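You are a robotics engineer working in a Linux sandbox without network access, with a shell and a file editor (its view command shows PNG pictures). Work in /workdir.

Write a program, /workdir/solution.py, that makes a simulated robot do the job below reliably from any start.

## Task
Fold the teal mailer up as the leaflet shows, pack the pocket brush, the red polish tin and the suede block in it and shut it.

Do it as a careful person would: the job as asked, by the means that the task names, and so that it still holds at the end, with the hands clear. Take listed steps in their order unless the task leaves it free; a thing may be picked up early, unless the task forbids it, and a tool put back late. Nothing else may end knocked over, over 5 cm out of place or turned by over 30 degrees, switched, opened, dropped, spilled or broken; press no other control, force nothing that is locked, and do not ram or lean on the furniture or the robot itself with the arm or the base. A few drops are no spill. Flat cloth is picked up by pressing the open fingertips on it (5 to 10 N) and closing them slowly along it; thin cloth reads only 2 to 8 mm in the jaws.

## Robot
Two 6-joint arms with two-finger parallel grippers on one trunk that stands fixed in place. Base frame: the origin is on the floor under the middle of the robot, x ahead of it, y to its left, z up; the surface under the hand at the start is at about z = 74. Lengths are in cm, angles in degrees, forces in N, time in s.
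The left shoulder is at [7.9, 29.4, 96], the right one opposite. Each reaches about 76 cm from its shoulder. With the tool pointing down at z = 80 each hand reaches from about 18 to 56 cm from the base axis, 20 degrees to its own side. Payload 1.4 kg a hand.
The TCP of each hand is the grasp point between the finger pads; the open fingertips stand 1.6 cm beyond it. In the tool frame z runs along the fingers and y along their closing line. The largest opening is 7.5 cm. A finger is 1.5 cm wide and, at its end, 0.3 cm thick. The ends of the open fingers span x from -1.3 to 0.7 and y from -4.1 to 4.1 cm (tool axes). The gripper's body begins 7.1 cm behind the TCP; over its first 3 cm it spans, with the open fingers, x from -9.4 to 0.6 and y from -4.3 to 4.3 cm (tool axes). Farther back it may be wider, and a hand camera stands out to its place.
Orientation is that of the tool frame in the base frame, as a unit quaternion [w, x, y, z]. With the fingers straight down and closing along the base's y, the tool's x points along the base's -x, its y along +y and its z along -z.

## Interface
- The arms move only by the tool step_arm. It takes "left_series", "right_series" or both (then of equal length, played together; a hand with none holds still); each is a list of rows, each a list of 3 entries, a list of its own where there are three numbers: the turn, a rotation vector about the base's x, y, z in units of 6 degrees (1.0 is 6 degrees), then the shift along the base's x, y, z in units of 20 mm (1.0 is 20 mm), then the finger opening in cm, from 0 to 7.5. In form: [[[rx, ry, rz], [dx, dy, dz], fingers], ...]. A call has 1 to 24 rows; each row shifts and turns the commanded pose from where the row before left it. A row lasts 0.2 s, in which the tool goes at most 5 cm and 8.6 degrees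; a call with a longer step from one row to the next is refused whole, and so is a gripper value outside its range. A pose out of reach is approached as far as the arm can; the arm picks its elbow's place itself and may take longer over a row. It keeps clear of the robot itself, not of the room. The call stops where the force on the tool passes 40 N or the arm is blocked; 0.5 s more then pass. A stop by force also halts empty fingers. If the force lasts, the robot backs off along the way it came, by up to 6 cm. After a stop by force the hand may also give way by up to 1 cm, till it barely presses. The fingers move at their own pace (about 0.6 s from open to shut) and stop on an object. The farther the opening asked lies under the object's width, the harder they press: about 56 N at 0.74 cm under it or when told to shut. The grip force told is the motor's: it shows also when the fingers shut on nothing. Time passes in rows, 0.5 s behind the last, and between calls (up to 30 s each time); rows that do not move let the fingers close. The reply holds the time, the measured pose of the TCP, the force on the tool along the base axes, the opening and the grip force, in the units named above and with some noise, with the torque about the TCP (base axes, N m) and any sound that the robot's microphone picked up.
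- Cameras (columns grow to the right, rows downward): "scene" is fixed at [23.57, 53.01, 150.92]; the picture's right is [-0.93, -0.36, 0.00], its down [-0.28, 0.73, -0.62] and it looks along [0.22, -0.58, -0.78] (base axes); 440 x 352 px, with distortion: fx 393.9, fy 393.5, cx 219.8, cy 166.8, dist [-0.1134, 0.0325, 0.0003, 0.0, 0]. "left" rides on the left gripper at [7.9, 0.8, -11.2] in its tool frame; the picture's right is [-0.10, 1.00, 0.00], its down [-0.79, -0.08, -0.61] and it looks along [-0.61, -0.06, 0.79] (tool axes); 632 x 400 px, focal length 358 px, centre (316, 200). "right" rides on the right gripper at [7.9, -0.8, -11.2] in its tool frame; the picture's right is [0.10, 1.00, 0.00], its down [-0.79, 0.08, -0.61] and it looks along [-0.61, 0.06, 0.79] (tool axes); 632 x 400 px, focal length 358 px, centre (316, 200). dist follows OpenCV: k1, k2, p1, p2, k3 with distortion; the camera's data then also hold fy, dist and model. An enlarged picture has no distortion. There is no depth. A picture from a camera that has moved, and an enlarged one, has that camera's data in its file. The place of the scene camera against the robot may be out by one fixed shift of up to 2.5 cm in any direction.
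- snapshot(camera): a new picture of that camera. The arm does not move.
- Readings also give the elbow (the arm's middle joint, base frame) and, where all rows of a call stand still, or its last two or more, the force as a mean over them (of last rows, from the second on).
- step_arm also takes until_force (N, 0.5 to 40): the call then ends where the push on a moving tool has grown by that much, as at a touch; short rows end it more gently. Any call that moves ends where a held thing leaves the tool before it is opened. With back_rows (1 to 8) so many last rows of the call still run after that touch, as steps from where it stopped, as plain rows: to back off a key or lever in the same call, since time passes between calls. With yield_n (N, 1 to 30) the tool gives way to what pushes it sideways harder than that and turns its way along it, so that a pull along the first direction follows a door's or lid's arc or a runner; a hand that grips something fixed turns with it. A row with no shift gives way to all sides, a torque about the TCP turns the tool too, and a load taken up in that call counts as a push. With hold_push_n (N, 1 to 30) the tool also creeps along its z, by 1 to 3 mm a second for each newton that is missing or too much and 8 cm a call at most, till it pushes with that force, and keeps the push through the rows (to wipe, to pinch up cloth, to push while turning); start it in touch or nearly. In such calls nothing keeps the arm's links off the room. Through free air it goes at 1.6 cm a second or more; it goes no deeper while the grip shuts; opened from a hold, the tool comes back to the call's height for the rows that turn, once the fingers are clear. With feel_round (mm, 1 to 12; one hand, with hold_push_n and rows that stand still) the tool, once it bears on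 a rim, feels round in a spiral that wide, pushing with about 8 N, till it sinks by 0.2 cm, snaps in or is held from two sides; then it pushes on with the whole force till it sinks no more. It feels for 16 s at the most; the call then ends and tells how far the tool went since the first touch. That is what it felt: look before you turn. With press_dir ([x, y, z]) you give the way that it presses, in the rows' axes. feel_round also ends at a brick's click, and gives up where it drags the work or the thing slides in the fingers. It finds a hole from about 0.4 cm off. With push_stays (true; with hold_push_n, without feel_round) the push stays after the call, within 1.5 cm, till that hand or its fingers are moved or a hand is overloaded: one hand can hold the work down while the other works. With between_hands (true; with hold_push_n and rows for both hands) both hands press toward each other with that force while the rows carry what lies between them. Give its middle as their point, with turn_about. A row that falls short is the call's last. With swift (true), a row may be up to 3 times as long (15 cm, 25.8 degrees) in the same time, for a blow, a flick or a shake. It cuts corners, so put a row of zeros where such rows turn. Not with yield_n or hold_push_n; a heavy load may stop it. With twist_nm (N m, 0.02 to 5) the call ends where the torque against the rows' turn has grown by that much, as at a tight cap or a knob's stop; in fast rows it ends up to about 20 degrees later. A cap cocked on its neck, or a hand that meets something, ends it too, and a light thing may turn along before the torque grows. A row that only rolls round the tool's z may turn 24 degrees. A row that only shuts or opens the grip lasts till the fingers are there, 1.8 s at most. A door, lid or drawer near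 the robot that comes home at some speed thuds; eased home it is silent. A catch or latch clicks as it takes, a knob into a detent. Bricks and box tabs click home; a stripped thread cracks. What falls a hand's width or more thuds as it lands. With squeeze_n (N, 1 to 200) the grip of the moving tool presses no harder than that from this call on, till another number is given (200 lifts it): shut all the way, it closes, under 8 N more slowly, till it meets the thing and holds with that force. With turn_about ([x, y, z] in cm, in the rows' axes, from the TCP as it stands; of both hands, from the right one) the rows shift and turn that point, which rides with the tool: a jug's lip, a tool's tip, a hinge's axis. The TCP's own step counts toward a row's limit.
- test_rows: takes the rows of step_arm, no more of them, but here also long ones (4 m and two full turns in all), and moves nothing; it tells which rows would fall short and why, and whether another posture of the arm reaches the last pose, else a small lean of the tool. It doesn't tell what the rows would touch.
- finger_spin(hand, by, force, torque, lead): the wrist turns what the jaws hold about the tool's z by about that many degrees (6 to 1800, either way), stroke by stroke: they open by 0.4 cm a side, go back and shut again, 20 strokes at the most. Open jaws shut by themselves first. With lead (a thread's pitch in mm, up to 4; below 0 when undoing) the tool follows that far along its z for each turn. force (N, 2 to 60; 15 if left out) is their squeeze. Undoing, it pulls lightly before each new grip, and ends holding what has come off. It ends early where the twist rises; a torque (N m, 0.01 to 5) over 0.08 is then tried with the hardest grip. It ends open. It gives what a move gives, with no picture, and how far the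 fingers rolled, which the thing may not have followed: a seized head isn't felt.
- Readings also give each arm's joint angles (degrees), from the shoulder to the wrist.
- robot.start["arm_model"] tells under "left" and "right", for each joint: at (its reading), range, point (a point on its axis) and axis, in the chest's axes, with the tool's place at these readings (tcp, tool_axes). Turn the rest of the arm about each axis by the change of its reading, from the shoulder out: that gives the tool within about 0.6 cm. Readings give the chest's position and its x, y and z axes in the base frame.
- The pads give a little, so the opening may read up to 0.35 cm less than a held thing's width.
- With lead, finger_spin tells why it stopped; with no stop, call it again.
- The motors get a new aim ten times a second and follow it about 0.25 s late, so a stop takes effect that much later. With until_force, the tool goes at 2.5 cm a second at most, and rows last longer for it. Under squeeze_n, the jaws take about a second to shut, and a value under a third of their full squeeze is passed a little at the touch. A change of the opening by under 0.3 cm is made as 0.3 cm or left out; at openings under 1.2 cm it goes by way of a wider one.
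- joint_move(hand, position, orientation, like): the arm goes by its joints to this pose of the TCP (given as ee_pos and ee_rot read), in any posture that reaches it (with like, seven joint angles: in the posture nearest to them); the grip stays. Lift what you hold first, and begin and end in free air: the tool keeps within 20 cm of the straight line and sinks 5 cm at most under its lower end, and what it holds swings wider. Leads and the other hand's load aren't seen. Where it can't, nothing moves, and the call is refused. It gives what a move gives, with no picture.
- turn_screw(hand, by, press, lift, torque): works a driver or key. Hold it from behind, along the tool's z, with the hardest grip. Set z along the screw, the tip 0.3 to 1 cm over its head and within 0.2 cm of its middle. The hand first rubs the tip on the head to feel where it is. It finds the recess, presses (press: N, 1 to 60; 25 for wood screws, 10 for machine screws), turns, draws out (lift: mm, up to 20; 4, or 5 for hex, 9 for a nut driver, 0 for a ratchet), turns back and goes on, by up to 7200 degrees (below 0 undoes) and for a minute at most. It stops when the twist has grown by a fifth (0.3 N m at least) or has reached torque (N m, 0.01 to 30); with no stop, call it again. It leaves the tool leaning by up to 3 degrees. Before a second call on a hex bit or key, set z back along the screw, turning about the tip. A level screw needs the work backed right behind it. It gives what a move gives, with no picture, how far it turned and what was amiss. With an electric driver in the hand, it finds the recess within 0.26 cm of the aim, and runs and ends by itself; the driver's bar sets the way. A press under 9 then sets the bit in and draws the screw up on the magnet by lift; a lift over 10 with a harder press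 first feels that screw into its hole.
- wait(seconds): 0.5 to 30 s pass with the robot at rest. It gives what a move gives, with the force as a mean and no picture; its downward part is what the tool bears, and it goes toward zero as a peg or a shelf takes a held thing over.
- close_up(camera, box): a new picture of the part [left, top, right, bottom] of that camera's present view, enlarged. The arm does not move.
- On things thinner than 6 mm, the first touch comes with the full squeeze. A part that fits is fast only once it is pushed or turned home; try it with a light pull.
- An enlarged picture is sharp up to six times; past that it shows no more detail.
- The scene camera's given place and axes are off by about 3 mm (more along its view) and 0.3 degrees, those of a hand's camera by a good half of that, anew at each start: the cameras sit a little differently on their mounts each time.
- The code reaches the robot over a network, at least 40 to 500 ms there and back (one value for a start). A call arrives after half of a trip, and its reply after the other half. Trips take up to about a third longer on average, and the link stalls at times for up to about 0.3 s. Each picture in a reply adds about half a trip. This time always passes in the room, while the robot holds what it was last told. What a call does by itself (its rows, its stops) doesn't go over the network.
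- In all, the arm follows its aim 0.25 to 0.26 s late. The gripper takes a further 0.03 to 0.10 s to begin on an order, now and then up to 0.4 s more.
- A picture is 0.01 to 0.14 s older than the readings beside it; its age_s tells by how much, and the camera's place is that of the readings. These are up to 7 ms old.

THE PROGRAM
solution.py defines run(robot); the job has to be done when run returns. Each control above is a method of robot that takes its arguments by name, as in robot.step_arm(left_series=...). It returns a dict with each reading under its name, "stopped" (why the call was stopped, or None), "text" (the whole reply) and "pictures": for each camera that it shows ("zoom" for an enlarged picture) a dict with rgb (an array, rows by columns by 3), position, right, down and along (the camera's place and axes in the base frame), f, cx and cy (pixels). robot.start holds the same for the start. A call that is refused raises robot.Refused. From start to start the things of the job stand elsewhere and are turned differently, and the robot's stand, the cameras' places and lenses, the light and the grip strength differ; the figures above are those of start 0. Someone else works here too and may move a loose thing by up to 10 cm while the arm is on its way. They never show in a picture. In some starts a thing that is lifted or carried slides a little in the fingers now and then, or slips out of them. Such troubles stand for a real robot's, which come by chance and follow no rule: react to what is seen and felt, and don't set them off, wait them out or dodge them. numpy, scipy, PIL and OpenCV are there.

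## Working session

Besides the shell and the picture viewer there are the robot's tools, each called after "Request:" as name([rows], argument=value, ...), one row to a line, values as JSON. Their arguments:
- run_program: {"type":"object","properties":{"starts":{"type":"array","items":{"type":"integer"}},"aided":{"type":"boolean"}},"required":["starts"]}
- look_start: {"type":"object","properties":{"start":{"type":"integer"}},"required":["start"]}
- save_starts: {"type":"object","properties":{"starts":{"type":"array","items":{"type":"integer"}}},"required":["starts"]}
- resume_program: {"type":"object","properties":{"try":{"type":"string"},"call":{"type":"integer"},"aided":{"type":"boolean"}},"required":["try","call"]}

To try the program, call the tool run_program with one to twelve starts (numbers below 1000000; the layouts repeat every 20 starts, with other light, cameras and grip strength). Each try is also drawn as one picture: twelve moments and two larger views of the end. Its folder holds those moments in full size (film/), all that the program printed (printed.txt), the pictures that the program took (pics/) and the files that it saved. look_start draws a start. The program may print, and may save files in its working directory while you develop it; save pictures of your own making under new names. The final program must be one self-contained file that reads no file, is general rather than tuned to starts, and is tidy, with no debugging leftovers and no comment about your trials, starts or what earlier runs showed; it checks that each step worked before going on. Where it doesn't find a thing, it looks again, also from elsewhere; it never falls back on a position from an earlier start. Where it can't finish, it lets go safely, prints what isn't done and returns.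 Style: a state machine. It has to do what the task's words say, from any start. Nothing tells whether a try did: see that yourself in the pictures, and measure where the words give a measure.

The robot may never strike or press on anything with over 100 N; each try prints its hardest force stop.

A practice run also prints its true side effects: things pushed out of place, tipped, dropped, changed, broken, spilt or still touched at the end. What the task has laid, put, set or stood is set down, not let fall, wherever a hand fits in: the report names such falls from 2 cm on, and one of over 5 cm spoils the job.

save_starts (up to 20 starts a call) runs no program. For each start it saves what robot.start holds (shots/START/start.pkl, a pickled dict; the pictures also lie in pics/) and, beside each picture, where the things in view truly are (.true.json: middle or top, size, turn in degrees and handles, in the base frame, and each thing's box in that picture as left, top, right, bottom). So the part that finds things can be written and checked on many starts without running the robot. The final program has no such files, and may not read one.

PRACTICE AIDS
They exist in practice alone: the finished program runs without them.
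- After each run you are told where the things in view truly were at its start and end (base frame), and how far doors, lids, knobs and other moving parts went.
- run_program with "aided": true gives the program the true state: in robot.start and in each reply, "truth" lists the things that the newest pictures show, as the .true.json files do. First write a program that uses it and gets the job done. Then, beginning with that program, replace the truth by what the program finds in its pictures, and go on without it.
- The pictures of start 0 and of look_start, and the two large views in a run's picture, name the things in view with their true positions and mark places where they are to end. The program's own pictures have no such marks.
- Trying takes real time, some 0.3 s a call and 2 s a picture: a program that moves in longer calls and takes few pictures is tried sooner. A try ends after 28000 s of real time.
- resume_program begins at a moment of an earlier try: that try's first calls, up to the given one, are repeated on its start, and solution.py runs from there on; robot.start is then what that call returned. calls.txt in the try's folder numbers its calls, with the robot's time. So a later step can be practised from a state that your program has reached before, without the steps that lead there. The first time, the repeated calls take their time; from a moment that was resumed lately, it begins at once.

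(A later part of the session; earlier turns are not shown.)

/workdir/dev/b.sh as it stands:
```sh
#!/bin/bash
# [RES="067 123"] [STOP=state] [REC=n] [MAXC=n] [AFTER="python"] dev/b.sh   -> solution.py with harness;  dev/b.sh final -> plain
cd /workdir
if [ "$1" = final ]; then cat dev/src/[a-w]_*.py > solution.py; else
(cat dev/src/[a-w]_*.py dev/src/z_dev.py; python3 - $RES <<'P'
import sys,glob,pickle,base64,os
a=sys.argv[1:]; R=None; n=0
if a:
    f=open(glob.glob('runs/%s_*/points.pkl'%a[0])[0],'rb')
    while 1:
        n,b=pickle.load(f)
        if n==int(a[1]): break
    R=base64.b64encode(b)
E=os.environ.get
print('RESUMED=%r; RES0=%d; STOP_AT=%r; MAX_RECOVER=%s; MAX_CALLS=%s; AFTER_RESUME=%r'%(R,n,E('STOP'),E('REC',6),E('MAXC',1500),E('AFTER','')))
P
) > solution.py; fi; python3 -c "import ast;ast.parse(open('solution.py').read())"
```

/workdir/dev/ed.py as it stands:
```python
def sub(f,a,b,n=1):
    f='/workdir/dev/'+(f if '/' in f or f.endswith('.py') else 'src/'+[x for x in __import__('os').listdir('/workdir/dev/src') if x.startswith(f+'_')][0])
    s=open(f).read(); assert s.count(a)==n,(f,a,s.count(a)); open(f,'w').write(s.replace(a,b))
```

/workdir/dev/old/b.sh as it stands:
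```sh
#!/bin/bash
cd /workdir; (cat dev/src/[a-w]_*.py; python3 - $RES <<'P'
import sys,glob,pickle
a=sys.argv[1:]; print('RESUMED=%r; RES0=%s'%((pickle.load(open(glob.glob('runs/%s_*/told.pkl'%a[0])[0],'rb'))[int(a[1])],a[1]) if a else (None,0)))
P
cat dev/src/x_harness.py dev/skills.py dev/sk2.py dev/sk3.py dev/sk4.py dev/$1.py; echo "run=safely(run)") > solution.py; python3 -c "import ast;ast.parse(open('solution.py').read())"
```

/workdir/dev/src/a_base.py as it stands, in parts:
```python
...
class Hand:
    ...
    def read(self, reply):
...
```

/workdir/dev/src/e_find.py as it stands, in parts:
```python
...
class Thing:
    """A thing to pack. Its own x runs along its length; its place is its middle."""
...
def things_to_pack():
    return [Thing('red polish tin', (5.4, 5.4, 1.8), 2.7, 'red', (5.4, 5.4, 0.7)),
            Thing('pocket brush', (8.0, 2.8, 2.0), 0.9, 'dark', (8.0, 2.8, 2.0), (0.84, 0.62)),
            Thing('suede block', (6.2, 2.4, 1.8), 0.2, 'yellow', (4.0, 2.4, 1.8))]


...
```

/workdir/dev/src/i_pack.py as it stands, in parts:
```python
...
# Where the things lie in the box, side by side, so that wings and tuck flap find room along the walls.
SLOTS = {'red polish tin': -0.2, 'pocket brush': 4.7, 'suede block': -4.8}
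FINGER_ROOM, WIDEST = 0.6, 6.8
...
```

View /workdir/runs/072_start9/film.png

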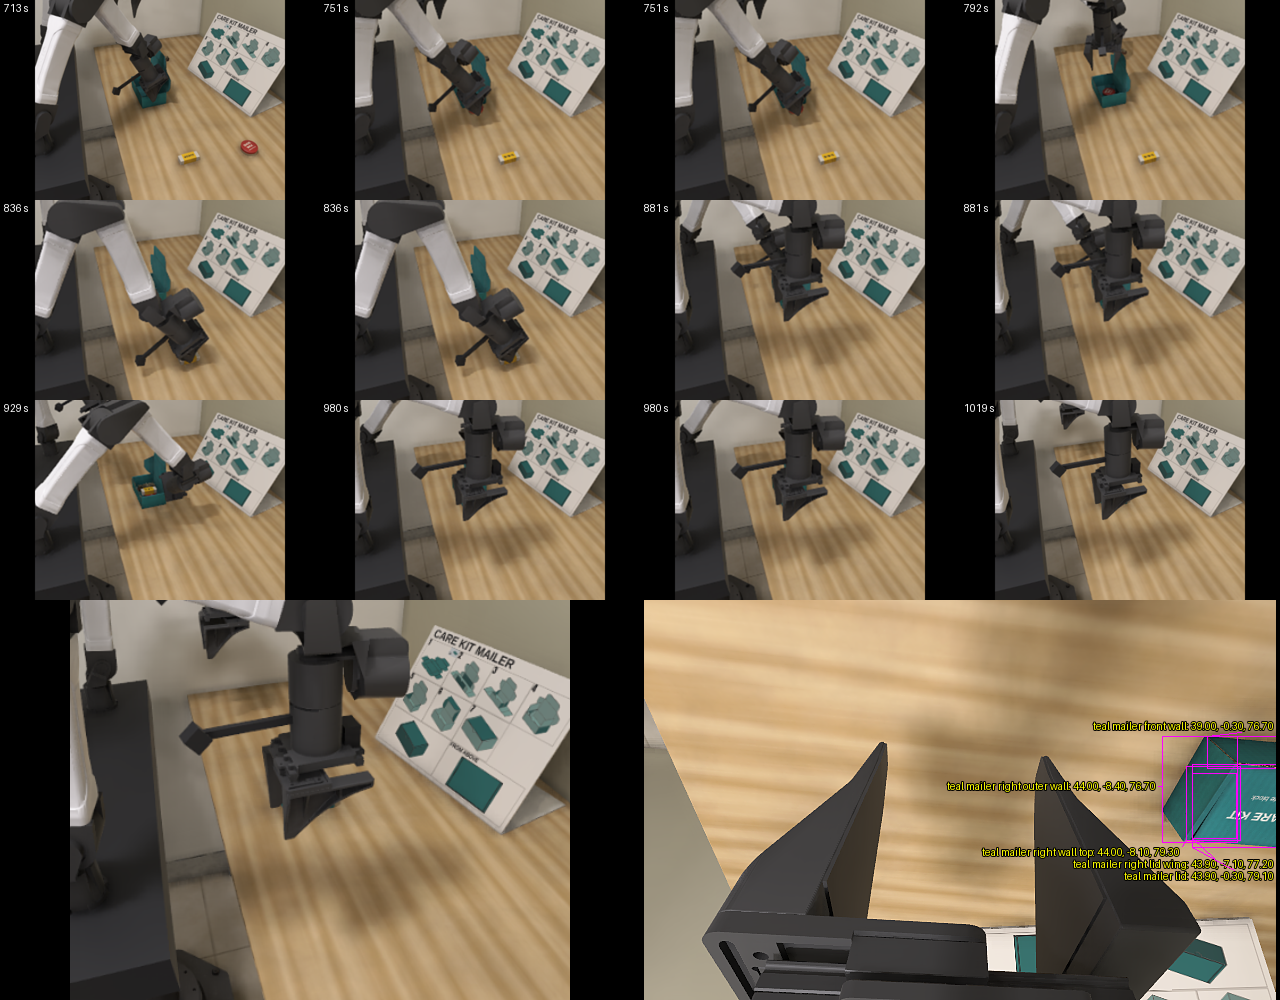

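```bash
cd /workdir; cat > /tmp/e.py <<'E'
exec(open('/workdir/dev/ed.py').read())
sub('e', '''    return [Thing('red polish tin', (5.4, 5.4, 1.8), 2.7, 'red', (5.4, 5.4, 0.7)),
            Thing('pocket brush', (8.0, 2.8, 2.0), 0.9, 'dark', (8.0, 2.8, 2.0), (0.84, 0.62)),
''', '''    return [Thing('pocket brush', (8.0, 2.8, 2.0), 0.9, 'dark', (8.0, 2.8, 2.0), (0.84, 0.62)),
            Thing('red polish tin', (5.4, 5.4, 1.8), 2.7, 'red', (5.4, 5.4, 0.7)),
''')
sub('i', "SLOTS = {'red polish tin': -0.2, 'pocket brush': 4.7, 'suede block': -4.8}", "SLOTS = {'pocket brush': 4.7, 'red polish tin': -0.4, 'suede block': -4.8}")
E
python3 /tmp/e.py; grep -n "things\[" dev/src/*.py dev/dry.py | head; REC=4 MAXC=700 dev/b.sh; cat dev/src/g_prepare.py
```

```text
# ---------------------------------------------------------------- getting ready

# Poses (x, y, z, lean) of the left hand from which the table is searched; the right hand mirrors them.
SEARCH_POSES = ((30, 15, 97, 0), (42, 17, 100, -15), (44, 39, 99, -15), (33, 41, 96, 0))
# Leans (ahead, outward) and camera sides (ahead, outward) that put the wrist through the postures it will work in.
TRIAL_VIEWS = (((-10, 25), (0, 1)), ((-25, 0), (0, 1)), ((0, 10), (0, 1)), ((-5, 5), (-1, 0)), ((-25, 10), (-1, 0)),
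               ((-10, 25), (-1, 0)), ((0, 48), (-1, 0)), ((-10, 55), (0, -1)))
PRESS_SPOTS = [vec(a, b * side, 0) for a, b in ((7.5, 0), (7.5, 6), (-7.5, 3), (-7.5, 6.5), (7, 10), (-7, 10), (0, 10.7),
                                                (0, 16.2), (13, 0), (13, 6), (15.5, 9), (18, 4))
               for side in ((1, -1) if b else (1,))]
SHOVE_PRESS = 16

Press = namedtuple('Press', 'spot R lean balls')


def search_table(bench):
    """Pictures of the whole table."""
    pictures = []
    for x, y, z, lean in SEARCH_POSES:
        poses = {hand: (vec(x, y * side, z), leaning(lean, 0, -X)) for side, hand in bench.hands.items()}
        if bench.mailer:
            for hand, pose in poses.items():
                bench.travel(hand, *pose, OPEN)
        else:
            bench.body.play({hand: hand.swing([hand.joints_for(*pose)], OPEN) for hand, pose in poses.items()})
        pictures += [bench.picture(hand) for hand in poses]
    return pictures


def trial_pictures(bench, hand):
    """Pictures of the flat blank from many postures of the arm."""
    pictures, out = [], hand.side * Y
    bench.home(bench.other(hand))
    for (ahead, outward), (camera_ahead, camera_out) in TRIAL_VIEWS:
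        R = leaning(ahead, outward * hand.side, camera_ahead * X + camera_out * out)
        pose = bench.viewpoint(hand, bench.mailer.at(4 * X), R, 35)
        if pose and (bench.table or arm_balls(hand, hand.joints_for(*pose), OPEN)[:, 0].max() < 54):
            bench.travel(hand, *pose, OPEN)
            pictures.append(bench.picture(hand))
    return pictures


def calibrate_on_blank(bench, pictures):
    """Calibrates both arms on the flat blank and finds the things; adds its own pictures to the given ones."""
    for hand in bench.hands.values():
        pictures += trial_pictures(bench, hand)
    series = sightings(pictures, bench.mailer)
    if len(series) < 4:
        raise Setback('the blank is not seen well enough')
    bench.mailer, agreeing = calibrate(list(bench.hands.values()), bench.series + [series])
    if agreeing < 0.85:
        raise Setback('the blank did not lie still')
    bench.series.append(series)
    for picture in pictures:
        picture.develop()
    bench.table = bench.table or Table(pictures, bench.mailer)
    for thing in bench.things:
        thing.pose = thing.find(pictures, bench.table) or thing.pose


def survey(bench):
    bench.mailer = None
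    pictures = search_table(bench)
    for camera in bench.cameras.values():
        camera.adjust([picture for picture in pictures if picture.camera is camera])
    for picture in pictures:
        picture.develop()
    bench.mailer = find_blank(pictures)
    if not bench.mailer:
        raise Setback('the flat mailer is not in sight')
    calibrate_on_blank(bench, pictures)
    bench.lid_side = LEFT if wrapped(bench.mailer['heading']) > 0 else RIGHT


def find_again(bench, ranges):
    """Finds the mailer, folded as it is, wherever it has got to."""
    pictures = search_table(bench)
    picture = max(pictures, key=lambda picture: (picture.teal & ~picture.hidden)[150:].sum())
    x, y, _ = picture.ground(np.median(np.argwhere(picture.teal), axis=0)[::-1]) if picture.teal.any() else X
    bench.expect({'x': x, 'y': y})
    if not bench.follow([picture], ranges):
        raise Setback('the mailer is not in sight')


def sideways_goal(bench):
    """The blank lying crosswise, so that one arm has the lid on its side and the other the front wall."""
    return Mailer({'x': 35.5, 'y': -4 * bench.lid_side, 'heading': 92 * bench.lid_side})


def steps_to(mailer, goal):
    return {'x': goal['x'] - mailer['x'], 'y': goal['y'] - mailer['y'],
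            'heading': wrapped(goal['heading'] - mailer['heading'])}


def on_the_way(mailer, steps, count):
    return [mailer.moved({name: step * share for name, step in steps.items()}) for share in np.linspace(0, 1, count)]


def lies_sideways(bench, slack=1.0):
    steps = steps_to(bench.mailer, sideways_goal(bench))
    return abs(steps['heading']) < 5 * slack and np.hypot(steps['x'], steps['y']) < 1.5 * slack


def presses(bench, hand, way):
    """How the hand can press on the blank and stay with it all the way."""
    found, obstacles = [], (NO_POINTS, NO_POINTS, bench.obstacles(hand)[2])
    for spot, angle, lean in itertools.product(PRESS_SPOTS, range(0, 360, 45), (18, 36)):
        R = slanted(level(angle), lean, level(angle))
        spot = spot + (CARD + lowest_corner(R)) * Z
        poses = [(mailer.at(spot), mailer.axes @ R) for mailer in way]
        if any(place[0] < 29 or unit(shoulder(hand.side) - place) @ axes[:, 0] < -0.1 for place, axes in poses):
            continue
        poses += [(place - 7 * axes[:, 2], axes) for place, axes in (poses[0], poses[-1])]
        angles = [hand.joints_for(*pose) for pose in poses]
        if any(q is None or joint_room(q) < 6 for q in angles):
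            continue
        rooms = np.min([bench.rooms(hand, q, 0, obstacles) for q in angles], axis=0)
        if rooms[[2, 3, 5]].min() > 2:
            found.append(Press(spot, R, lean, [arm_balls(hand, q, 0) for q in angles]))
    return found


def plan_shove(bench):
    """The steps by which to shove the blank now, and a press for both hands or for one."""
    steps = steps_to(bench.mailer, sideways_goal(bench))
    steps['heading'] = 1.1 * steps['heading'] + np.clip(steps['heading'], -3, 3)
    hands = list(bench.hands.values())
    wanted = min(1.5, bench.table.room(bench.mailer.points()) - 0.5)
    for shift, twist in ((1, 1), (0.6, 0.6), (1, 0.3), (0.3, 0.3), (1, 0), (0.4, 0)):
        stroke = {'x': steps['x'] * shift, 'y': steps['y'] * shift, 'heading': steps['heading'] * twist}
        if min(bench.table.room(mailer.points()) for mailer in on_the_way(bench.mailer, stroke, 10)) < wanted:
            continue
        way = on_the_way(bench.mailer, stroke, 4)
        pairs = [(min(np.linalg.norm(a.spot - b.spot), 24) - (a.lean + b.lean) / 12, a, b)
                 for a, b in itertools.product(*(presses(bench, hand, way) for hand in hands))]
        for _, a, b in sorted(pairs, key=lambda pair: -pair[0]):
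            if np.linalg.norm(a.spot - b.spot) > 12 and min(map(room_between, a.balls, b.balls)) > 3:
                return stroke, dict(zip(hands, (a, b)))
    hand = bench.hands[LEFT if bench.mailer['y'] > 0 else RIGHT]
    pull = vec(steps['x'], steps['y'], 0) * min(1, 12 / np.hypot(steps['x'], steps['y']))
    stroke = {'x': pull[0], 'y': pull[1]}
    options = presses(bench, hand, on_the_way(bench.mailer, stroke, 3))
    if not options:
        raise Setback('the blank is out of reach')
    return stroke, {hand: max(options, key=lambda press: bench.mailer.axes @ (press.spot - 3 * X) @ pull)}


def shove_blank(bench):
    """Presses on the blank and slides it toward where it is to lie."""
    stroke, plan = plan_shove(bench)
    for hand in bench.hands.values():
        if hand is not next(iter(plan)):
            bench.home(hand)
    pictures = []
    for hand, press in plan.items():
        bench.fly(hand, press.spot - 7 * press.R[:, 2], press.R, 0)
        bench.take_hold(hand, 'floor', lift_off)
        pictures.append(bench.picture(hand))
    planned, bench.holds = bench.mailer, {}
    bench.follow(pictures, {})
    if np.abs(bench.mailer.points() - planned.points()).max() > 2:
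        raise Setback('the blank has been moved')
    bench.body.play({hand: hand.line([bench.placed(hand, Stop(press.spot + 0.5 * Z))], 2)
                     for hand, press in plan.items()})
    count = int(max(abs(stroke.get('heading', 0)) / 4, np.hypot(stroke['x'], stroke['y']))) + 3
    way, ways, down = on_the_way(bench.mailer, stroke, count), {}, -SHOVE_PRESS * Z
    for hand, press in plan.items():
        places = [mailer.at(press.spot) for mailer in way]
        drags = [SHOVE_PRESS / 3 * step / max(0.2, np.linalg.norm(step)) for step in np.diff(places, axis=0)]
        angles = [hand.joints_near(place, mailer.axes @ press.R, hand.aim) for place, mailer in zip(places, way)]
        ways[hand] = ([(angles[0], 0, down * share) for share in (0.3, 0.6, 1, 1)]
                      + [(q, 0, down + drag) for q, drag in zip(angles, drags[:1] + drags)]
                      + [(angles[-1], 0, down * share) for share in (1, 0.5, 0)])
    bench.body.play(ways)
    bench.mailer = on_the_way(bench.mailer, stroke, 6)[4]
    bench.body.play({hand: hand.line([Stop(hand.goal[0] + Z), Stop(hand.goal[0] + Z - 6 * hand.goal[1][:, 2])], 2)
                     for hand in plan})
```

Request:
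run_program(starts=[0,4,5,17], aided=true)

```text
start 0: the program ran to its end; ended at 1346 s after 701 calls; force stops 0; side effects: care box lid is still touched; care box right dust is still touched; picture: runs/073_start0/film.png
truly, at the start (base frame, cm): teal mailer middle [34.1, 3.6, 74.1], turned -84.0 degrees; pocket brush middle [56.4, 25.4, 75.0], turned -64.0 degrees; teal mailer inside top [34.5, 3.7, 74.2], turned -84.0 degrees; red polish tin middle [49.7, -10.9, 74.9], turned -119.0 degrees; suede block middle [40.3, -20.6, 74.9], turned -17.0 degrees; teal mailer left inner wall middle [32.4, 19.8, 74.1], turned to -0.0 degrees (shut 90.0, open 0.0); teal mailer left wall top middle [32.7, 17.1, 74.1], turned to -0.0 degrees (shut 90.0, open 0.0); teal mailer left outer wall middle [33.0, 14.3, 74.1], turned to -0.0 degrees (shut 90.0, open 0.0); teal mailer left back ear middle [40.3, 14.3, 74.1], turned to 0.0 degrees (shut 90.0, open 0.0); teal mailer left front ear middle [25.8, 12.7, 74.1], turned to -0.0 degrees (shut 90.0, open 0.0); teal mailer left lid wing middle [48.0, 14.3, 74.1], turned to 0.0 degrees (shut 90.0, open 0.0); teal mailer back wall middle [41.5, 4.4, 74.1], turned to -0.0 degrees (shut 90.0, open 0.0); teal mailer front wall middle [26.7, 2.9, 74.1], turned to 0.0 degrees (shut 90.0, open 0.0); teal mailer right inner wall middle [35.8, -12.6, 74.1], turned to -0.0 degrees (shut 90.0, open 0.0); teal mailer right wall top middle [35.5, -9.8, 74.1], turned to -0.0 degrees (shut 90.0, open 0.0); teal mailer right front ear middle [27.9, -7.0, 74.1], turned to -0.0 degrees (shut 90.0, open 0.0)
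truly, at the end (base frame, cm): teal mailer middle [43.1, -3.8, 74.1], turned -97.0 degrees; pocket brush middle [44.3, 1.0, 75.2], turned -96.0 degrees; teal mailer inside top [43.5, -3.8, 74.2], turned -97.0 degrees; red polish tin middle [44.3, -3.9, 75.1], turned -1.0 degrees; suede block middle [42.6, -8.7, 75.1], turned -95.0 degrees; teal mailer right lid wing middle [47.2, -9.6, 84.2], turned to 172.0 degrees (shut 90.0, open 0.0); teal mailer lid middle [48.0, -4.3, 84.0], turned to -0.6 degrees (shut 90.0, open 0.0); teal mailer tuck flap middle [46.0, -4.1, 89.7], turned to 67.3 degrees (shut 90.0, open 0.0); teal mailer right wall top middle [42.2, -11.6, 79.3], turned to 95.5 degrees (shut 90.0, open 0.0); teal mailer right back ear middle [45.0, -11.9, 76.5], turned to 89.4 degrees (shut 90.0, open 0.0); teal mailer right inner wall middle [42.3, -11.3, 76.7], turned to 83.7 degrees (shut 90.0, open 0.0); teal mailer right outer wall middle [42.2, -11.8, 76.7], turned to 89.5 degrees (shut 90.0, open 0.0); teal mailer back wall middle [48.0, -4.3, 76.7], turned to 89.8 degrees (shut 90.0, open 0.0); teal mailer left lid wing middle [47.0, 3.1, 84.2], turned to 89.0 degrees (shut 90.0, open 0.0); teal mailer front wall middle [38.3, -3.2, 76.7], turned to 89.5 degrees (shut 90.0, open 0.0); teal mailer left wall top middle [44.1, 4.1, 79.3], turned to 95.3 degrees (shut 90.0, open 0.0)
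truly, parts that move: teal mailer left inner wall turns from 90 (shut) to 0 (open) degrees: -0 at the start, -0 to 108.3 on the way, 83.8 at the end; teal mailer left wall top turns from 90 (shut) to 0 (open) degrees: -0 at the start, -0 to 97.3 on the way, 95.3 at the end; teal mailer left outer wall turns from 90 (shut) to 0 (open) degrees: -0 at the start, -0 to 90.5 on the way, 89.5 at the end; teal mailer left back ear turns from 90 (shut) to 0 (open) degrees: 0 at the start, -59.3 to 153.5 on the way, 89.4 at the end; teal mailer left front ear turns from 90 (shut) to 0 (open) degrees: -0 at the start, -0 to 172 on the way, 89.4 at the end; teal mailer left lid wing turns from 90 (shut) to 0 (open) degrees: 0 at the start, 0 to 172 on the way, 89 at the end; teal mailer back wall turns from 90 (shut) to 0 (open) degrees: -0 at the start, -0 to 167.5 on the way, 89.8 at the end; teal mailer front wall turns from 90 (shut) to 0 (open) degrees: 0 at the start, 0 to 91 on the way, 89.5 at the end

start 4: the program ran to its end; ended at 924 s after 473 calls; force stops 0; side effects: care box front is still touched; care box right inner is still touched; picture: runs/073_start4/film.png
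truly, at the start (base frame, cm): teal mailer middle [47.2, 13.2, 74.1], turned -113.0 degrees; pocket brush middle [64.8, 30.8, 75.0], turned -81.0 degrees; teal mailer inside top [47.6, 13.0, 74.2], turned -113.0 degrees; red polish tin middle [62.8, -3.9, 74.9], turned -29.0 degrees; teal mailer front wall middle [40.4, 16.1, 74.1], turned to 0.0 degrees (shut 90.0, open 0.0); teal mailer right front ear middle [36.6, 6.9, 74.1], turned to -0.0 degrees (shut 90.0, open 0.0); teal mailer left front ear middle [44.4, 25.1, 74.1], turned to -0.0 degrees (shut 90.0, open 0.0); teal mailer right outer wall middle [43.0, 3.3, 74.1], turned to -0.0 degrees (shut 90.0, open 0.0); teal mailer right wall top middle [41.9, 0.7, 74.1], turned to -0.0 degrees (shut 90.0, open 0.0); teal mailer right inner wall middle [40.9, -1.8, 74.1], turned to -0.0 degrees (shut 90.0, open 0.0); teal mailer left outer wall middle [51.4, 23.0, 74.1], turned to -0.0 degrees (shut 90.0, open 0.0); teal mailer left wall top middle [52.5, 25.6, 74.1], turned to -0.0 degrees (shut 90.0, open 0.0); teal mailer back wall middle [54.1, 10.2, 74.1], turned to -0.0 degrees (shut 90.0, open 0.0); teal mailer right back ear middle [50.0, 1.2, 74.1], turned to 0.0 degrees (shut 90.0, open 0.0); teal mailer left inner wall middle [53.6, 28.2, 74.1], turned to -0.0 degrees (shut 90.0, open 0.0); teal mailer left back ear middle [57.8, 19.5, 74.1], turned to 0.0 degrees (shut 90.0, open 0.0)
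truly, at the end (base frame, cm): teal mailer middle [43.9, 0.3, 74.1], turned -91.0 degrees; pocket brush middle [62.4, 35.7, 75.0], turned -89.0 degrees; teal mailer inside top [44.3, 0.3, 74.2], turned -91.0 degrees; red polish tin middle [63.5, -26.9, 74.9], turned -32.0 degrees; suede block middle [70.9, -20.6, 74.9], turned 25.0 degrees; teal mailer left front ear middle [41.3, 8.4, 76.5], turned to 83.4 degrees (shut 90.0, open 0.0); teal mailer right inner wall middle [43.7, -8.4, 80.9], turned to 48.7 degrees (shut 90.0, open 0.0); teal mailer right wall top middle [43.7, -10.3, 79.0], turned to 26.5 degrees (shut 90.0, open 0.0); teal mailer right front ear middle [40.9, -7.6, 76.6], turned to 87.6 degrees (shut 90.0, open 0.0); teal mailer front wall middle [39.0, 0.4, 76.7], turned to 89.8 degrees (shut 90.0, open 0.0); teal mailer right outer wall middle [43.7, -9.1, 76.4], turned to 61.7 degrees (shut 90.0, open 0.0); teal mailer left outer wall middle [44.2, 10.9, 74.5], turned to 7.9 degrees (shut 90.0, open 0.0); teal mailer left back ear middle [47.2, 8.3, 76.8], turned to 82.0 degrees (shut 90.0, open 0.0); teal mailer right back ear middle [46.8, -7.9, 76.8], turned to 83.8 degrees (shut 90.0, open 0.0); teal mailer left wall top middle [44.2, 13.7, 74.8], turned to 0.1 degrees (shut 90.0, open 0.0); teal mailer right lid wing middle [49.5, -9.0, 84.1], turned to -0.3 degrees (shut 90.0, open 0.0)
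truly, parts that move: teal mailer front wall turns from 90 (shut) to 0 (open) degrees: 0 at the start, 0 to 91.4 on the way, 89.8 at the end; teal mailer right front ear turns from 90 (shut) to 0 (open) degrees: -0 at the start, -0 to 165.7 on the way, 87.6 at the end; teal mailer left front ear turns from 90 (shut) to 0 (open) degrees: -0 at the start, -0 to 164.8 on the way, 83.4 at the end; teal mailer right outer wall turns from 90 (shut) to 0 (open) degrees: -0 at the start, -0 to 91.6 on the way, 61.7 at the end; teal mailer right wall top turns from 90 (shut) to 0 (open) degrees: -0 at the start, -2.3 to 95.9 on the way, 26.5 at the end; teal mailer right inner wall turns from 90 (shut) to 0 (open) degrees: -0 at the start, -0 to 91.1 on the way, 48.7 at the end; teal mailer left outer wall turns from 90 (shut) to 0 (open) degrees: -0 at the start, -0 to 26.1 on the way, 7.9 at the end; teal mailer left wall top turns from 90 (shut) to 0 (open) degrees: -0 at the start, -0.1 to 0.2 on the way, 0.1 at the end

start 5: the program ran to its end; ended at 981 s after 533 calls; force stops 0; side effects: none; picture: runs/073_start5/film.png
truly, at the start (base frame, cm): teal mailer middle [45.9, 37.7, 74.1], turned -50.0 degrees; pocket brush middle [52.7, -6.2, 75.0], turned 30.0 degrees; teal mailer inside top [46.2, 37.9, 74.2], turned -50.0 degrees; red polish tin middle [40.6, -10.0, 74.9], turned 143.0 degrees; suede block middle [39.2, -21.5, 74.9], turned 146.0 degrees; teal mailer front wall middle [40.3, 32.9, 74.1], turned to 0.0 degrees (shut 90.0, open 0.0); teal mailer left front ear middle [34.0, 40.6, 74.1], turned to -0.0 degrees (shut 90.0, open 0.0); teal mailer right front ear middle [46.7, 25.4, 74.1], turned to -0.0 degrees (shut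 90.0, open 0.0); teal mailer left outer wall middle [39.1, 45.9, 74.1], turned to -0.0 degrees (shut 90.0, open 0.0); teal mailer left wall top middle [37.3, 48.1, 74.1], turned to -0.0 degrees (shut 90.0, open 0.0); teal mailer left inner wall middle [35.5, 50.2, 74.1], turned to -0.0 degrees (shut 90.0, open 0.0); teal mailer right outer wall middle [52.8, 29.5, 74.1], turned to -0.0 degrees (shut 90.0, open 0.0); teal mailer right wall top middle [54.6, 27.3, 74.1], turned to -0.0 degrees (shut 90.0, open 0.0); teal mailer back wall middle [51.7, 42.5, 74.1], turned to -0.0 degrees (shut 90.0, open 0.0); teal mailer left back ear middle [45.2, 50.0, 74.1], turned to 0.0 degrees (shut 90.0, open 0.0); teal mailer right inner wall middle [56.4, 25.2, 74.1], turned to -0.0 degrees (shut 90.0, open 0.0)
truly, at the end (base frame, cm): teal mailer middle [44.6, 0.1, 74.1], turned -92.0 degrees; red polish tin middle [45.9, -0.3, 75.1], turned -59.0 degrees; suede block middle [43.9, -5.1, 75.1], turned 88.0 degrees; teal mailer right wall top middle [44.3, -7.7, 79.3], turned to 88.7 degrees (shut 90.0, open 0.0); teal mailer left wall top middle [44.9, 8.0, 79.3], turned to 94.2 degrees (shut 90.0, open 0.0); teal mailer left lid wing middle [44.5, 7.5, 78.4], turned to 88.7 degrees (shut 90.0, open 0.0); teal mailer right outer wall middle [44.3, -7.9, 76.7], turned to 89.5 degrees (shut 90.0, open 0.0); teal mailer right lid wing middle [43.9, -6.5, 78.5], turned to 106.2 degrees (shut 90.0, open 0.0); teal mailer left outer wall middle [44.9, 8.2, 76.7], turned to 89.5 degrees (shut 90.0, open 0.0); teal mailer tuck flap middle [40.0, 0.3, 78.9], turned to 99.7 degrees (shut 90.0, open 0.0); teal mailer lid middle [44.7, 0.1, 80.3], turned to 77.3 degrees (shut 90.0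, open 0.0); teal mailer front wall middle [39.7, 0.4, 76.7], turned to 89.4 degrees (shut 90.0, open 0.0); teal mailer back wall middle [49.4, 0.0, 76.7], turned to 91.1 degrees (shut 90.0, open 0.0)
truly, parts that move: teal mailer front wall turns from 90 (shut) to 0 (open) degrees: 0 at the start, -0.1 to 90.4 on the way, 89.4 at the end; teal mailer left front ear turns from 90 (shut) to 0 (open) degrees: -0 at the start, -0 to 170.3 on the way, 89.4 at the end; teal mailer right front ear turns from 90 (shut) to 0 (open) degrees: -0 at the start, -0 to 161.2 on the way, 89.4 at the end; teal mailer left outer wall turns from 90 (shut) to 0 (open) degrees: -0 at the start, -0 to 90.4 on the way, 89.5 at the end; teal mailer left wall top turns from 90 (shut) to 0 (open) degrees: -0 at the start, -0 to 96.7 on the way, 94.2 at the end; teal mailer left inner wall turns from 90 (shut) to 0 (open) degrees: -0 at the start, -0 to 95.1 on the way, 85 at the end; teal mailer right outer wall turns from 90 (shut) to 0 (open) degrees: -0 at the start, -0 to 90.5 on the way, 89.5 at the end; teal mailer right wall top turns from 90 (shut) to 0 (open) degrees: -0 at the start, -0 to 103.6 on the way, 88.7 at the end

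start 17: the program ran to its end; ended at 1196 s after 537 calls; force stops 0; side effects: care box front is still touched; care box right inner is still touched; picture: runs/073_start17/film.png
truly, at the start (base frame, cm): teal mailer middle [39.2, -1.1, 74.1], turned 106.0 degrees; pocket brush middle [40.6, 28.8, 75.0], turned -20.0 degrees; teal mailer inside top [38.8, -1.2, 74.2], turned 106.0 degrees; red polish tin middle [34.2, -28.9, 74.9], turned 92.0 degrees; suede block middle [45.6, -26.2, 74.9], turned -125.0 degrees; teal mailer right back ear middle [29.4, 6.4, 74.1], turned to 0.0 degrees (shut 90.0, open 0.0); teal mailer right wall top middle [35.4, 11.9, 74.1], turned to -0.0 degrees (shut 90.0, open 0.0); teal mailer right outer wall middle [36.2, 9.1, 74.1], turned to -0.0 degrees (shut 90.0, open 0.0); teal mailer right inner wall middle [34.6, 14.5, 74.1], turned to -0.0 degrees (shut 90.0, open 0.0); teal mailer right lid wing middle [22.3, 3.5, 74.1], turned to 0.0 degrees (shut 90.0, open 0.0); teal mailer right front ear middle [43.4, 10.4, 74.1], turned to -0.0 degrees (shut 90.0, open 0.0); teal mailer back wall middle [32.0, -3.2, 74.1], turned to -0.0 degrees (shut 90.0, open 0.0); teal mailer left lid wing middle [27.4, -14.1, 74.1], turned to 0.0 degrees (shut 90.0, open 0.0); teal mailer lid middle [25.0, -5.2, 74.1], turned to -0.0 degrees (shut 90.0, open 0.0); teal mailer left back ear middle [34.9, -12.7, 74.1], turned to 0.0 degrees (shut 90.0, open 0.0); teal mailer front wall middle [46.3, 0.9, 74.1], turned to 0.0 degrees (shut 90.0, open 0.0)
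truly, at the end (base frame, cm): teal mailer middle [43.2, -0.2, 74.1], turned -91.0 degrees; pocket brush middle [41.1, 38.0, 75.0], turned -90.0 degrees; teal mailer inside top [43.6, -0.2, 74.2], turned -91.0 degrees; red polish tin middle [35.3, -40.3, 74.9], turned 169.0 degrees; suede block middle [47.6, -37.1, 74.9], turned -90.0 degrees; teal mailer left front ear middle [40.5, 7.8, 76.6], turned to 86.0 degrees (shut 90.0, open 0.0); teal mailer right inner wall middle [43.1, -9.0, 81.4], turned to 39.3 degrees (shut 90.0, open 0.0); teal mailer right wall top middle [43.1, -10.4, 79.1], turned to 17.9 degrees (shut 90.0, open 0.0); teal mailer right front ear middle [40.3, -8.0, 76.6], turned to 88.4 degrees (shut 90.0, open 0.0); teal mailer front wall middle [38.3, -0.1, 76.7], turned to 89.2 degrees (shut 90.0, open 0.0); teal mailer right outer wall middle [43.1, -9.3, 76.5], turned to 66.0 degrees (shut 90.0, open 0.0); teal mailer left outer wall middle [43.3, 10.5, 74.5], turned to 7.6 degrees (shut 90.0, open 0.0); teal mailer right back ear middle [46.3, -8.3, 76.8], turned to 83.7 degrees (shut 90.0, open 0.0); teal mailer left back ear middle [46.5, 8.1, 76.8], turned to 77.6 degrees (shut 90.0, open 0.0); teal mailer right lid wing middle [49.5, -9.4, 84.0], turned to 0.1 degrees (shut 90.0, open 0.0); teal mailer back wall middle [48.5, -0.2, 76.7], turned to 80.2 degrees (shut 90.0, open 0.0)
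truly, parts that move: teal mailer right back ear turns from 90 (shut) to 0 (open) degrees: 0 at the start, -63 to 153.4 on the way, 83.7 at the end; teal mailer right wall top turns from 90 (shut) to 0 (open) degrees: -0 at the start, -0 to 91 on the way, 17.9 at the end; teal mailer right outer wall turns from 90 (shut) to 0 (open) degrees: -0 at the start, -0 to 91.8 on the way, 66 at the end; teal mailer right inner wall turns from 90 (shut) to 0 (open) degrees: -0 at the start, -0 to 108.9 on the way, 39.3 at the end; teal mailer right lid wing turns from 90 (shut) to 0 (open) degrees: 0 at the start, 0 to 0.1 on the way, 0.1 at the end; teal mailer right front ear turns from 90 (shut) to 0 (open) degrees: -0 at the start, -0 to 168.9 on the way, 88.4 at the end; teal mailer back wall turns from 90 (shut) to 0 (open) degrees: -0 at the start, -0 to 167.6 on the way, 80.2 at the end; teal mailer left lid wing turns from 90 (shut) to 0 (open) degrees: 0 at the start, 0 to 0.1 on the way, 0.1 at the end
```

```bash
cd /workdir; for r in runs/07[3-6]*; do echo == $r; grep -E "SETBACK|STOP|GIVEUP|CRASH|DONE|MISS|NOTE" $r/log.txt | cut -c1-200; done
```

```text
== runs/073_start0
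85  MISS shove_blank:12 [33.6 3.7 6.2] d[-0.5 0.1 0.2]  m47/0.46 0.3s
306 NOTE {'heard': 'click'}
428  MISS lock_side_walls:18/check [45.1 0.8 3.1] d[1.4 4.2 5.1] LT=90(97) LI=90(83) RO=90 RT=90 RI=90 RFE=90(85) RBE=90(85) m4/0.04 4.4s
430  MISS lock_side_walls:18/check [45.1 0.8 3.1] d[1.4 4.2 5.1] LT=90(97) LI=90(83) RO=90 RT=90 RI=90 RFE=90(85) RBE=90(85) m7/0.08 3.9s
431 NOTE {'the right forearm leant on something, up to 8 N': ''}
432  MISS lock_side_walls:18/check [45.1 0.8 3.1] d[1.5 3.9 6.1] LT=90(97) LI=90(83) RO=90 RT=90 RI=90 RFE=90(85) RBE=90(85) m6/0.07 3.7s
432  MISS lock_side_walls:18/check [45.1 0.8 3.1] d[1.5 3.9 6.1] LT=90(97) LI=90(83) RO=90 RT=90 RI=90 RFE=90(85) RBE=90(85) m3/0.06 2.0s
432 SETBACK the mailer does not look as it should ['lock_side_walls', 'check', 'look']
433 NOTE {'the right forearm leant on something, up to 7 N': ''}
458 STOP stopped in row 10 (right hand): the held thing left the tool; the commanded pose is now the measured one
458 SETBACK stopped in row 10 (right hand): the held thing left the tool; the commanded pose is now the measured one ['lock_side_walls', 'lock_wall', 'go', 'move', 'play', 'halt']
490 STOP stopped in row 14 (right hand): the held thing left the tool; the commanded pose is now the measured one
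490 SETBACK stopped in row 14 (right hand): the held thing left the tool; the commanded pose is now the measured one ['lock_side_walls', 'lock_wall', 'go', 'move', 'play', 'halt']
546 NOTE {'heard': 'click'}
639 NOTE {'right hand out of reach, approached as far as the arm can': "row 1 (row 1: the arm can't take that pose from this posture; short by 0.0 cm and 4.0 degrees)"}
639 SETBACK row 1 (row 1: the arm can't take that pose from this posture; short by 0.0 cm and 4.0 degrees) ['pack_things', 'pack', 'pick_up', 'let_go', 'move', 'play', 'halt']
== runs/073_start17
397  MISS lock_side_walls:18/check [43.8 0.2 361.2] d[0.4 4.4 4.2] LO=0(25) RO=90(40) RT=90 RI=90 RFE=90(84) RBE=90(80) m2/0.02 3.8s
399  MISS lock_side_walls:18/check [43.8 0.2 361.2] d[0.4 4.3 4.2] LO=0(25) RO=90 RT=90 RI=90 RFE=90(84) RBE=90(80) m2/0.04 3.5s
401  MISS lock_side_walls:18/check [43.8 0.2 361.2] d[0.4 4.3 4.2] LO=0(25) RO=90 RT=90 RI=90 RFE=90(84) RBE=90(80) m5/0.04 3.4s
401  MISS lock_side_walls:18/check [43.8 0.2 361.2] d[0.4 4.3 4.2] LO=0(25) RO=90 RT=90 RI=90 RFE=90(84) RBE=90(80) m4/0.05 1.6s
401 SETBACK the mailer does not look as it should ['lock_side_walls', 'check', 'look']
433 STOP stopped in row 9 (right hand): the held thing left the tool; the commanded pose is now the measured one
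433 SETBACK stopped in row 9 (right hand): the held thing left the tool; the commanded pose is now the measured one ['lock_side_walls', 'lock_wall', 'go', 'move', 'play', 'halt']
467 STOP stopped in row 10 (right hand): the held thing left the tool; the commanded pose is now the measured one
467 SETBACK stopped in row 10 (right hand): the held thing left the tool; the commanded pose is now the measured one ['lock_side_walls', 'lock_wall', 'go', 'move', 'play', 'halt']
501 STOP stopped in row 10 (right hand): the held thing left the tool; the commanded pose is now the measured one
501 SETBACK stopped in row 10 (right hand): the held thing left the tool; the commanded pose is now the measured one ['lock_side_walls', 'lock_wall', 'go', 'move', 'play', 'halt']
537 STOP stopped in row 10 (right hand): the held thing left the tool; the commanded pose is now the measured one
537 SETBACK stopped in row 10 (right hand): the held thing left the tool; the commanded pose is now the measured one ['lock_side_walls', 'lock_wall', 'go', 'move', 'play', 'halt']
== runs/073_start4
325 NOTE {'right hand out of reach, approached as far as the arm can': 'row 9 (row 9: the arm would meet the other arm; short by 0.9 cm and 1.0 degrees)'}
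325 SETBACK row 9 (row 9: the arm would meet the other arm; short by 0.9 cm and 1.0 degrees) ['lock_side_walls', 'roll_wall', 'go', 'move', 'play', 'halt']
367  MISS lock_side_walls:18/check [43.2 0.5 360.5] d[-0.9 3.5 3.5] LO=0(26) LBE=87(82) RO=90 RT=90 RI=90 RFE=90(79) RBE=90(82) m2/0.02 3.0s
369  MISS lock_side_walls:18/check [43.2 0.5 360.5] d[-0.9 3.5 3.5] LO=0(26) LBE=87(82) RO=90 RT=90 RI=90 RFE=90(80) RBE=90(82) m3/0.05 3.7s
371  MISS lock_side_walls:18/check [43.2 0.5 360.5] d[-0.9 3.5 3.5] LO=0(26) LBE=87(82) RO=90 RT=90 RI=90 RFE=90(82) RBE=90(82) m7/0.06 3.8s
371  MISS lock_side_walls:18/check [43.2 0.5 360.5] d[-0.9 3.5 3.5] LO=0(26) LBE=87(82) RO=90 RT=90 RI=90 RFE=90(82) RBE=90(82) m6/0.07 2.1s
371 SETBACK the mailer does not look as it should ['lock_side_walls', 'check', 'look']
403 STOP stopped in row 10 (right hand): the held thing left the tool; the commanded pose is now the measured one
403 SETBACK stopped in row 10 (right hand): the held thing left the tool; the commanded pose is now the measured one ['lock_side_walls', 'lock_wall', 'go', 'move', 'play', 'halt']
437 STOP stopped in row 9 (right hand): the held thing left the tool; the commanded pose is now the measured one
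437 SETBACK stopped in row 9 (right hand): the held thing left the tool; the commanded pose is now the measured one ['lock_side_walls', 'lock_wall', 'go', 'move', 'play', 'halt']
473 STOP stopped in row 10 (right hand): the held thing left the tool; the commanded pose is now the measured one
473 SETBACK stopped in row 10 (right hand): the held thing left the tool; the commanded pose is now the measured one ['lock_side_walls', 'lock_wall', 'go', 'move', 'play', 'halt']
== runs/073_start5
38  MISS clear_way:8/check [45.3 37.6 40.2] d[-0.6 -0.1 0.2]  m0/0.00 0.2s
38  MISS clear_way:8/check [45.3 37.6 40.2] d[-0.6 -0.1 0.2]  m0/0.00 0.2s
38 SETBACK the mailer does not look as it should ['clear_way', 'check', 'look']
64  MISS clear_way:8/check [45.4 37.6 40.2] d[-0.5 -0.1 0.2]  m2/0.01 0.2s
64  MISS clear_way:8/check [45.4 37.6 40.2] d[-0.5 -0.1 0.2]  m2/0.01 0.2s
64 SETBACK the mailer does not look as it should ['clear_way', 'check', 'look']
68  MISS recover:7/check [45.4 37.6 40.2] d[-0.5 -0.1 0.2]  m2/0.01 0.2s
97  MISS shove_blank:12 [44.5 27.4 35.5] d[-0.5 -0.2 0.5]  m8/0.04 0.3s
99 STOP stopped in row 24 (right hand): the arm was blocked (hand on something outside); the commanded pose is now the measured one
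99 SETBACK stopped in row 24 (right hand): the arm was blocked (hand on something outside); the commanded pose is now the measured one ['turn_blank', 'shove_blank', 'play', 'halt']
115  MISS shove_blank:12 [38.8 15.8 55.4] d[-0.5 -0.2 0.4]  m6/0.05 0.3s
127  MISS shove_blank:12 [32 3.8 63.5] d[0.5 0.7 0.5]  m34/0.22 0.3s
137  MISS shove_blank:12 [35.1 -2.5 86.5] d[0.5 0.6 0.5]  m50/0.29 0.3s
340 NOTE {'heard': 'click'}
377 NOTE {'heard': 'click'}
533 DONE t=981 {'X': 45, 'Y': 0, 'H': -2, 'LO': 90, 'LT': 94, 'LI': 85, 'LFE': 89, 'LW': 89, 'RO': 90, 'RT': 89, 'RI': 90, 'RFE': 89, 'RBE': 89, 'RW': 106}
```

```bash
cd /workdir; echo 17; awk '$1>=374 && $1<=397' runs/073_start17/trace.txt | cut -c1-150; echo 0;  awk '$1>=400 && $1<=428' runs/073_start0/trace.txt | cut -c1-150; echo 4; awk '$1>=312 && $1<=326' runs/073_start4/trace.txt | cut -c1-150
```

```text
17
374   lock_side_walls:21/check |r e[0.3 -0.1 -0.2] F[0 1 -2] g7.5 | 
375  saw lock_side_walls:21/check [43.8 0.2 361.2] d[0.7 0.3 -0.8] RI=69(62) RFE=107(88) RBE=109(82) m80/0.88 0.8s
375 STATE fold_ears t=806 
375 STATE lock_side_walls t=806 
376   roll_wall:24/fly |r e[0 0 -0.4] F[1 0 1] g0.0 | 
377   roll_wall:25 |r e[0 -0.1 -0.5] F[1 2 -1] g0.0 | 
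378   tilt_front:1 |l e[0 0.3 0 ] F[-1 1 -8] g0.1 | F=77
379   roll_wall:30/sweep |r e[0 0.5 0.6] F[1 2 -1] g0.0 | RO=61 RI=62 RBE=84
380   roll_wall:30/sweep |r e[0 -0.1 0 ] F[1 4 -2] g0.0 | RO=91 RI=60 RFE=94 RBE=96
381   tilt_front:1 |l e[0.2 0.4 0.1] F[0 0 -12] g0.1 | F=90 RBE=91
382   roll_wall:39 |r e[-0.1 0.2 -0.2] F[1 0 -1] g7.5 | RO=52 RFE=88 RBE=82
383   roll_wall:42 |r e[-1.1 -1.1 -1.1] F[1 0 -3] g7.5 | 
384   roll_wall:46 |r e[-0.4 -0.3 -0.6] F[1 0 -1] g6.3 | 
385   lock_wall:6 |r e[-0.2 -1 -0.1] F[0 1 0] g5.0 | RO=61 RT=31 RI=75 RBE=84
386   lock_wall:7 |r e[0 -0.5 -0.5] F[0 1 0] g5.0 | RT=28
387   lock_wall:9 |r e[-0.4 -1.5 -0.9] F[1 2 -10] g4.8 | RO=47 RT=43 RBE=81
388   lock_wall:11 |r e[-0.4 -1.5 -0.9] F[1 2 -11] g4.8 | 
389   lock_wall:11 |r e[-0.4 -1.5 -0.9] F[1 2 -11] g4.8 | 
390   lock_wall:11 |r e[-0.4 -1.5 -0.9] F[1 2 -11] g4.8 | RT=40 RI=78
391   lock_wall:12 |r e[1.5 0.1 -0.7] F[-6 -2 10] g4.8 | M[42.3 -1.5 3 -2 19 ] F=92 LO=19 RO=58 RT=3 RI=80 RBE=83
392   lock_wall:15 |r e[-0.4 -0.4 -0.3] F[2 1 -4] g4.8 | M[42.9 -1.5 1.9 2 13 ] LO=13 RO=66 RBE=85
393   lock_wall:16 |r e[-0.9 -0.1 -1.7] F[-2 -2 10] g4.7 | M[42.6 -0.9 3 1 21 ] LO=21 RO=50 RT=12 RI=78 RBE=81
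394   lock_side_walls:18/check |r e[0.2 0 0.1] F[0 -1 3] g7.5 | M[43.4 -4.2 3.5 -2 25 ] F=88 L=2 LO=25 RO=40 RFE=84
396   lock_side_walls:18/check |r e[0.1 -0.1 -0.5] F[-1 0 3] g7.5 | 
397  MISS lock_side_walls:18/check [43.8 0.2 361.2] d[0.4 4.4 4.2] LO=0(25) RO=90(40) RT=90 RI=90 RFE=90(84) RBE=90(80) m2/0.02 3.8s
0
400  saw fold_ears:9/check [44.7 0.9 3.4] d[-0.5 0.3 0.4] LT=90(96) LI=90(85) RFE=-30(85) RBE=75(84) m50/0.98 0.3s
400 STATE fold_ears t=757 
401   push_ear:4/fly |r e[0.1 -0.1 -0.1] F[1 2 -2] g0.0 | RT=55
402   push_ear:5 |r e[0 0 -0.1] F[-1 -1 2] g0.0 | RO=40
403   push_ear:6/sweep |r e[-2.9 -0.7 -0.5] F[5 4 -3] g0.0 | RO=34
404   push_ear:6/sweep |r e[-3.7 -1.7 0 ] F[6 10 -9] g0.0 | M[45.7 0.9 0.1 5 0 ] RO=43
405   push_ear:6/sweep |r e[-3.5 -0.2 0.6] F[4 5 -7] g0.0 | RO=88 RFE=89
406   push_ear:8 |r e[-1.8 0.2 -0.3] F[2 -2 3] g0.0 | M[46 0.6 0.1 6 0 ] RO=44 RFE=85
407   fold_ears:9/check |r e[-0.1 -0.1 0.1] F[-1 -1 3] g7.5 | M[45.6 0.4 0.1 3 0 ]
408  saw fold_ears:9/check [45.1 0.8 3.1] d[-0.5 0.4 0.1] LT=90(96) LI=90(85) RFE=105(85) RBE=75(85) m52/1.00 0.2s
408 STATE fold_ears t=774 
408 STATE lock_side_walls t=774 
409   roll_wall:24/fly |r e[0.1 -0.2 0.1] F[0 0 1] g0.0 | RO=47 RI=51
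410   roll_wall:25 |r e[0 -0.2 0 ] F[1 2 -0] g0.0 | 
411   roll_wall:30/sweep |r e[-0.1 0.6 0.7] F[0 1 -1] g0.0 | RO=64 RFE=87 RBE=87
412   roll_wall:30/sweep |r e[-0.1 -0.2 0 ] F[0 4 -2] g0.0 | RO=90 RFE=90 RBE=90
413   roll_wall:39 |r e[-0.1 -0.1 0.1] F[1 0 -2] g7.5 | M[45.4 0.4 0.1 2 0 ] RO=52
414   roll_wall:42 |r e[-1.2 -1.1 -0.9] F[2 0 -4] g7.5 | RFE=86 RBE=86
415   roll_wall:46 |r e[-0.3 -0.3 -0.4] F[0 0 1] g5.7 | RO=56
416   lock_wall:6 |r e[-0.3 -0.9 0.2] F[1 2 -2] g5.0 | RO=65 RT=32 RI=70
417   lock_wall:7 |r e[-0.2 -0.5 -0.3] F[0 1 0] g5.0 | RT=30
418   lock_wall:9 |r e[-0.5 -1.6 -0.8] F[0 2 -8] g4.9 | RO=47 RT=49
419   lock_wall:11 |r e[-0.5 -1.6 -0.9] F[0 2 -9] g4.9 | RT=46 RI=74
420   lock_wall:11 |r e[-0.5 -1.6 -0.9] F[0 2 -8] g4.8 | RT=44 RI=76
421   lock_wall:11 |r e[-0.5 -1.7 -0.9] F[0 2 -8] g4.8 | 
422   lock_wall:12 |r e[0.3 -1.6 -2 ] F[-7 0 16] g4.8 | M[43.4 -3.3 2 -4 14 ] LT=97 LI=84 RO=73 RT=-2 RI=79 RFE=88 RBE=88
423   lock_wall:15 |r e[-1.7 -1.3 -1.2] F[1 1 1] g4.8 | M[44.3 -2.8 1.4 0 9 ] LT=95 LI=85 RO=80 RT=-3
424   lock_wall:16 |r e[-2.2 -1.4 -3.2] F[-2 0 14] g4.8 | M[44 -3.1 2 0 13 ] LT=97 LI=84 RO=77 RI=76
425   lock_side_walls:18/check |r e[0.1 0 0 ] F[0 0 -2] g7.5 | M[43.7 -3.4 0.9 -2 6 ] RFE=85 RBE=85
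427   lock_side_walls:18/check |r e[0 -0.2 0.3] F[1 1 -2] g7.5 | 
428  MISS lock_side_walls:18/check [45.1 0.8 3.1] d[1.4 4.2 5.1] LT=90(97) LI=90(83) RO=90 RT=90 RI=90 RFE=90(85) RBE=90(85) m4/0.04 4.4s
4
312   push_ear:6/sweep |r e[-0.1 -0.7 -0.4] F[1 3 -0] g0.0 | 
313   push_ear:6/sweep |r e[-0.1 -0.7 -0.4] F[1 4 -1] g0.0 | 
314   push_ear:6/sweep |r e[0.9 -3.2 -0.6] F[8 12 -11] g0.0 | M[45.4 2.1 0.1 7 0 ] RFE=114 RBE=97
315   push_ear:8 |r e[0 0 0.1] F[-3 -2 3] g0.0 | M[45.2 2 0.1 5 0 ] RO=52 RFE=87 RBE=83
316   fold_ears:9/check |r e[-0.1 -0.2 0 ] F[-1 0 3] g7.5 | 
317  saw fold_ears:9/check [44.5 1.7 364.5] d[-0.6 -0.2 -0.5] LBE=86(82) RI=88(54) RBE=65(83) m40/1.00 0.4s
317 STATE fold_ears t=594 
317 STATE lock_side_walls t=594 
318   roll_wall:24/fly |r e[-0.2 -0.2 0 ] F[2 1 0] g0.0 | 
319   roll_wall:25 |r e[-0.1 -0.1 -0.2] F[1 2 -0] g0.0 | 
320   tilt_front:1 |l e[0.5 1.2 -0.2] F[-1 -2 -11] g0.1 | M[45.1 1.8 0.1 4 0 ] F=77 RFE=85
321   roll_wall:30/sweep |r e[-0.1 0.6 0.7] F[1 2 -1] g0.0 | RO=67 RBE=86
322   roll_wall:30/sweep |r e[0 -0.4 -0.2] F[1 5 -2] g0.0 | B=84 RO=91 RFE=95 RBE=96
323   tilt_front:1 |l e[0.5 1.2 -0.2] F[-1 -2 -12] g0.1 | F=89 RBE=91
324   roll_wall:39 |r e[-0.1 -0.1 0 ] F[1 0 -1] g7.5 | RO=52 RFE=87 RBE=82
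325 NOTE {'right hand out of reach, approached as far as the arm can': 'row 9 (row 9: the arm would meet the other arm; short by 0.9 cm and 1.0 degree
325   roll_wall:42 |r e[0 0 0] F[0 0 0] g7.5 | L=5
325 SETBACK row 9 (row 9: the arm would meet the other arm; short by 0.9 cm and 1.0 degrees) ['lock_side_walls', 'roll_wall', 'go', 'move', 'play', 'h
325 STATE lock_side_walls t=612 upset
326   clear_hands:11 |r e[0 0 -0] F[0 0 0] g7.5 | 
```

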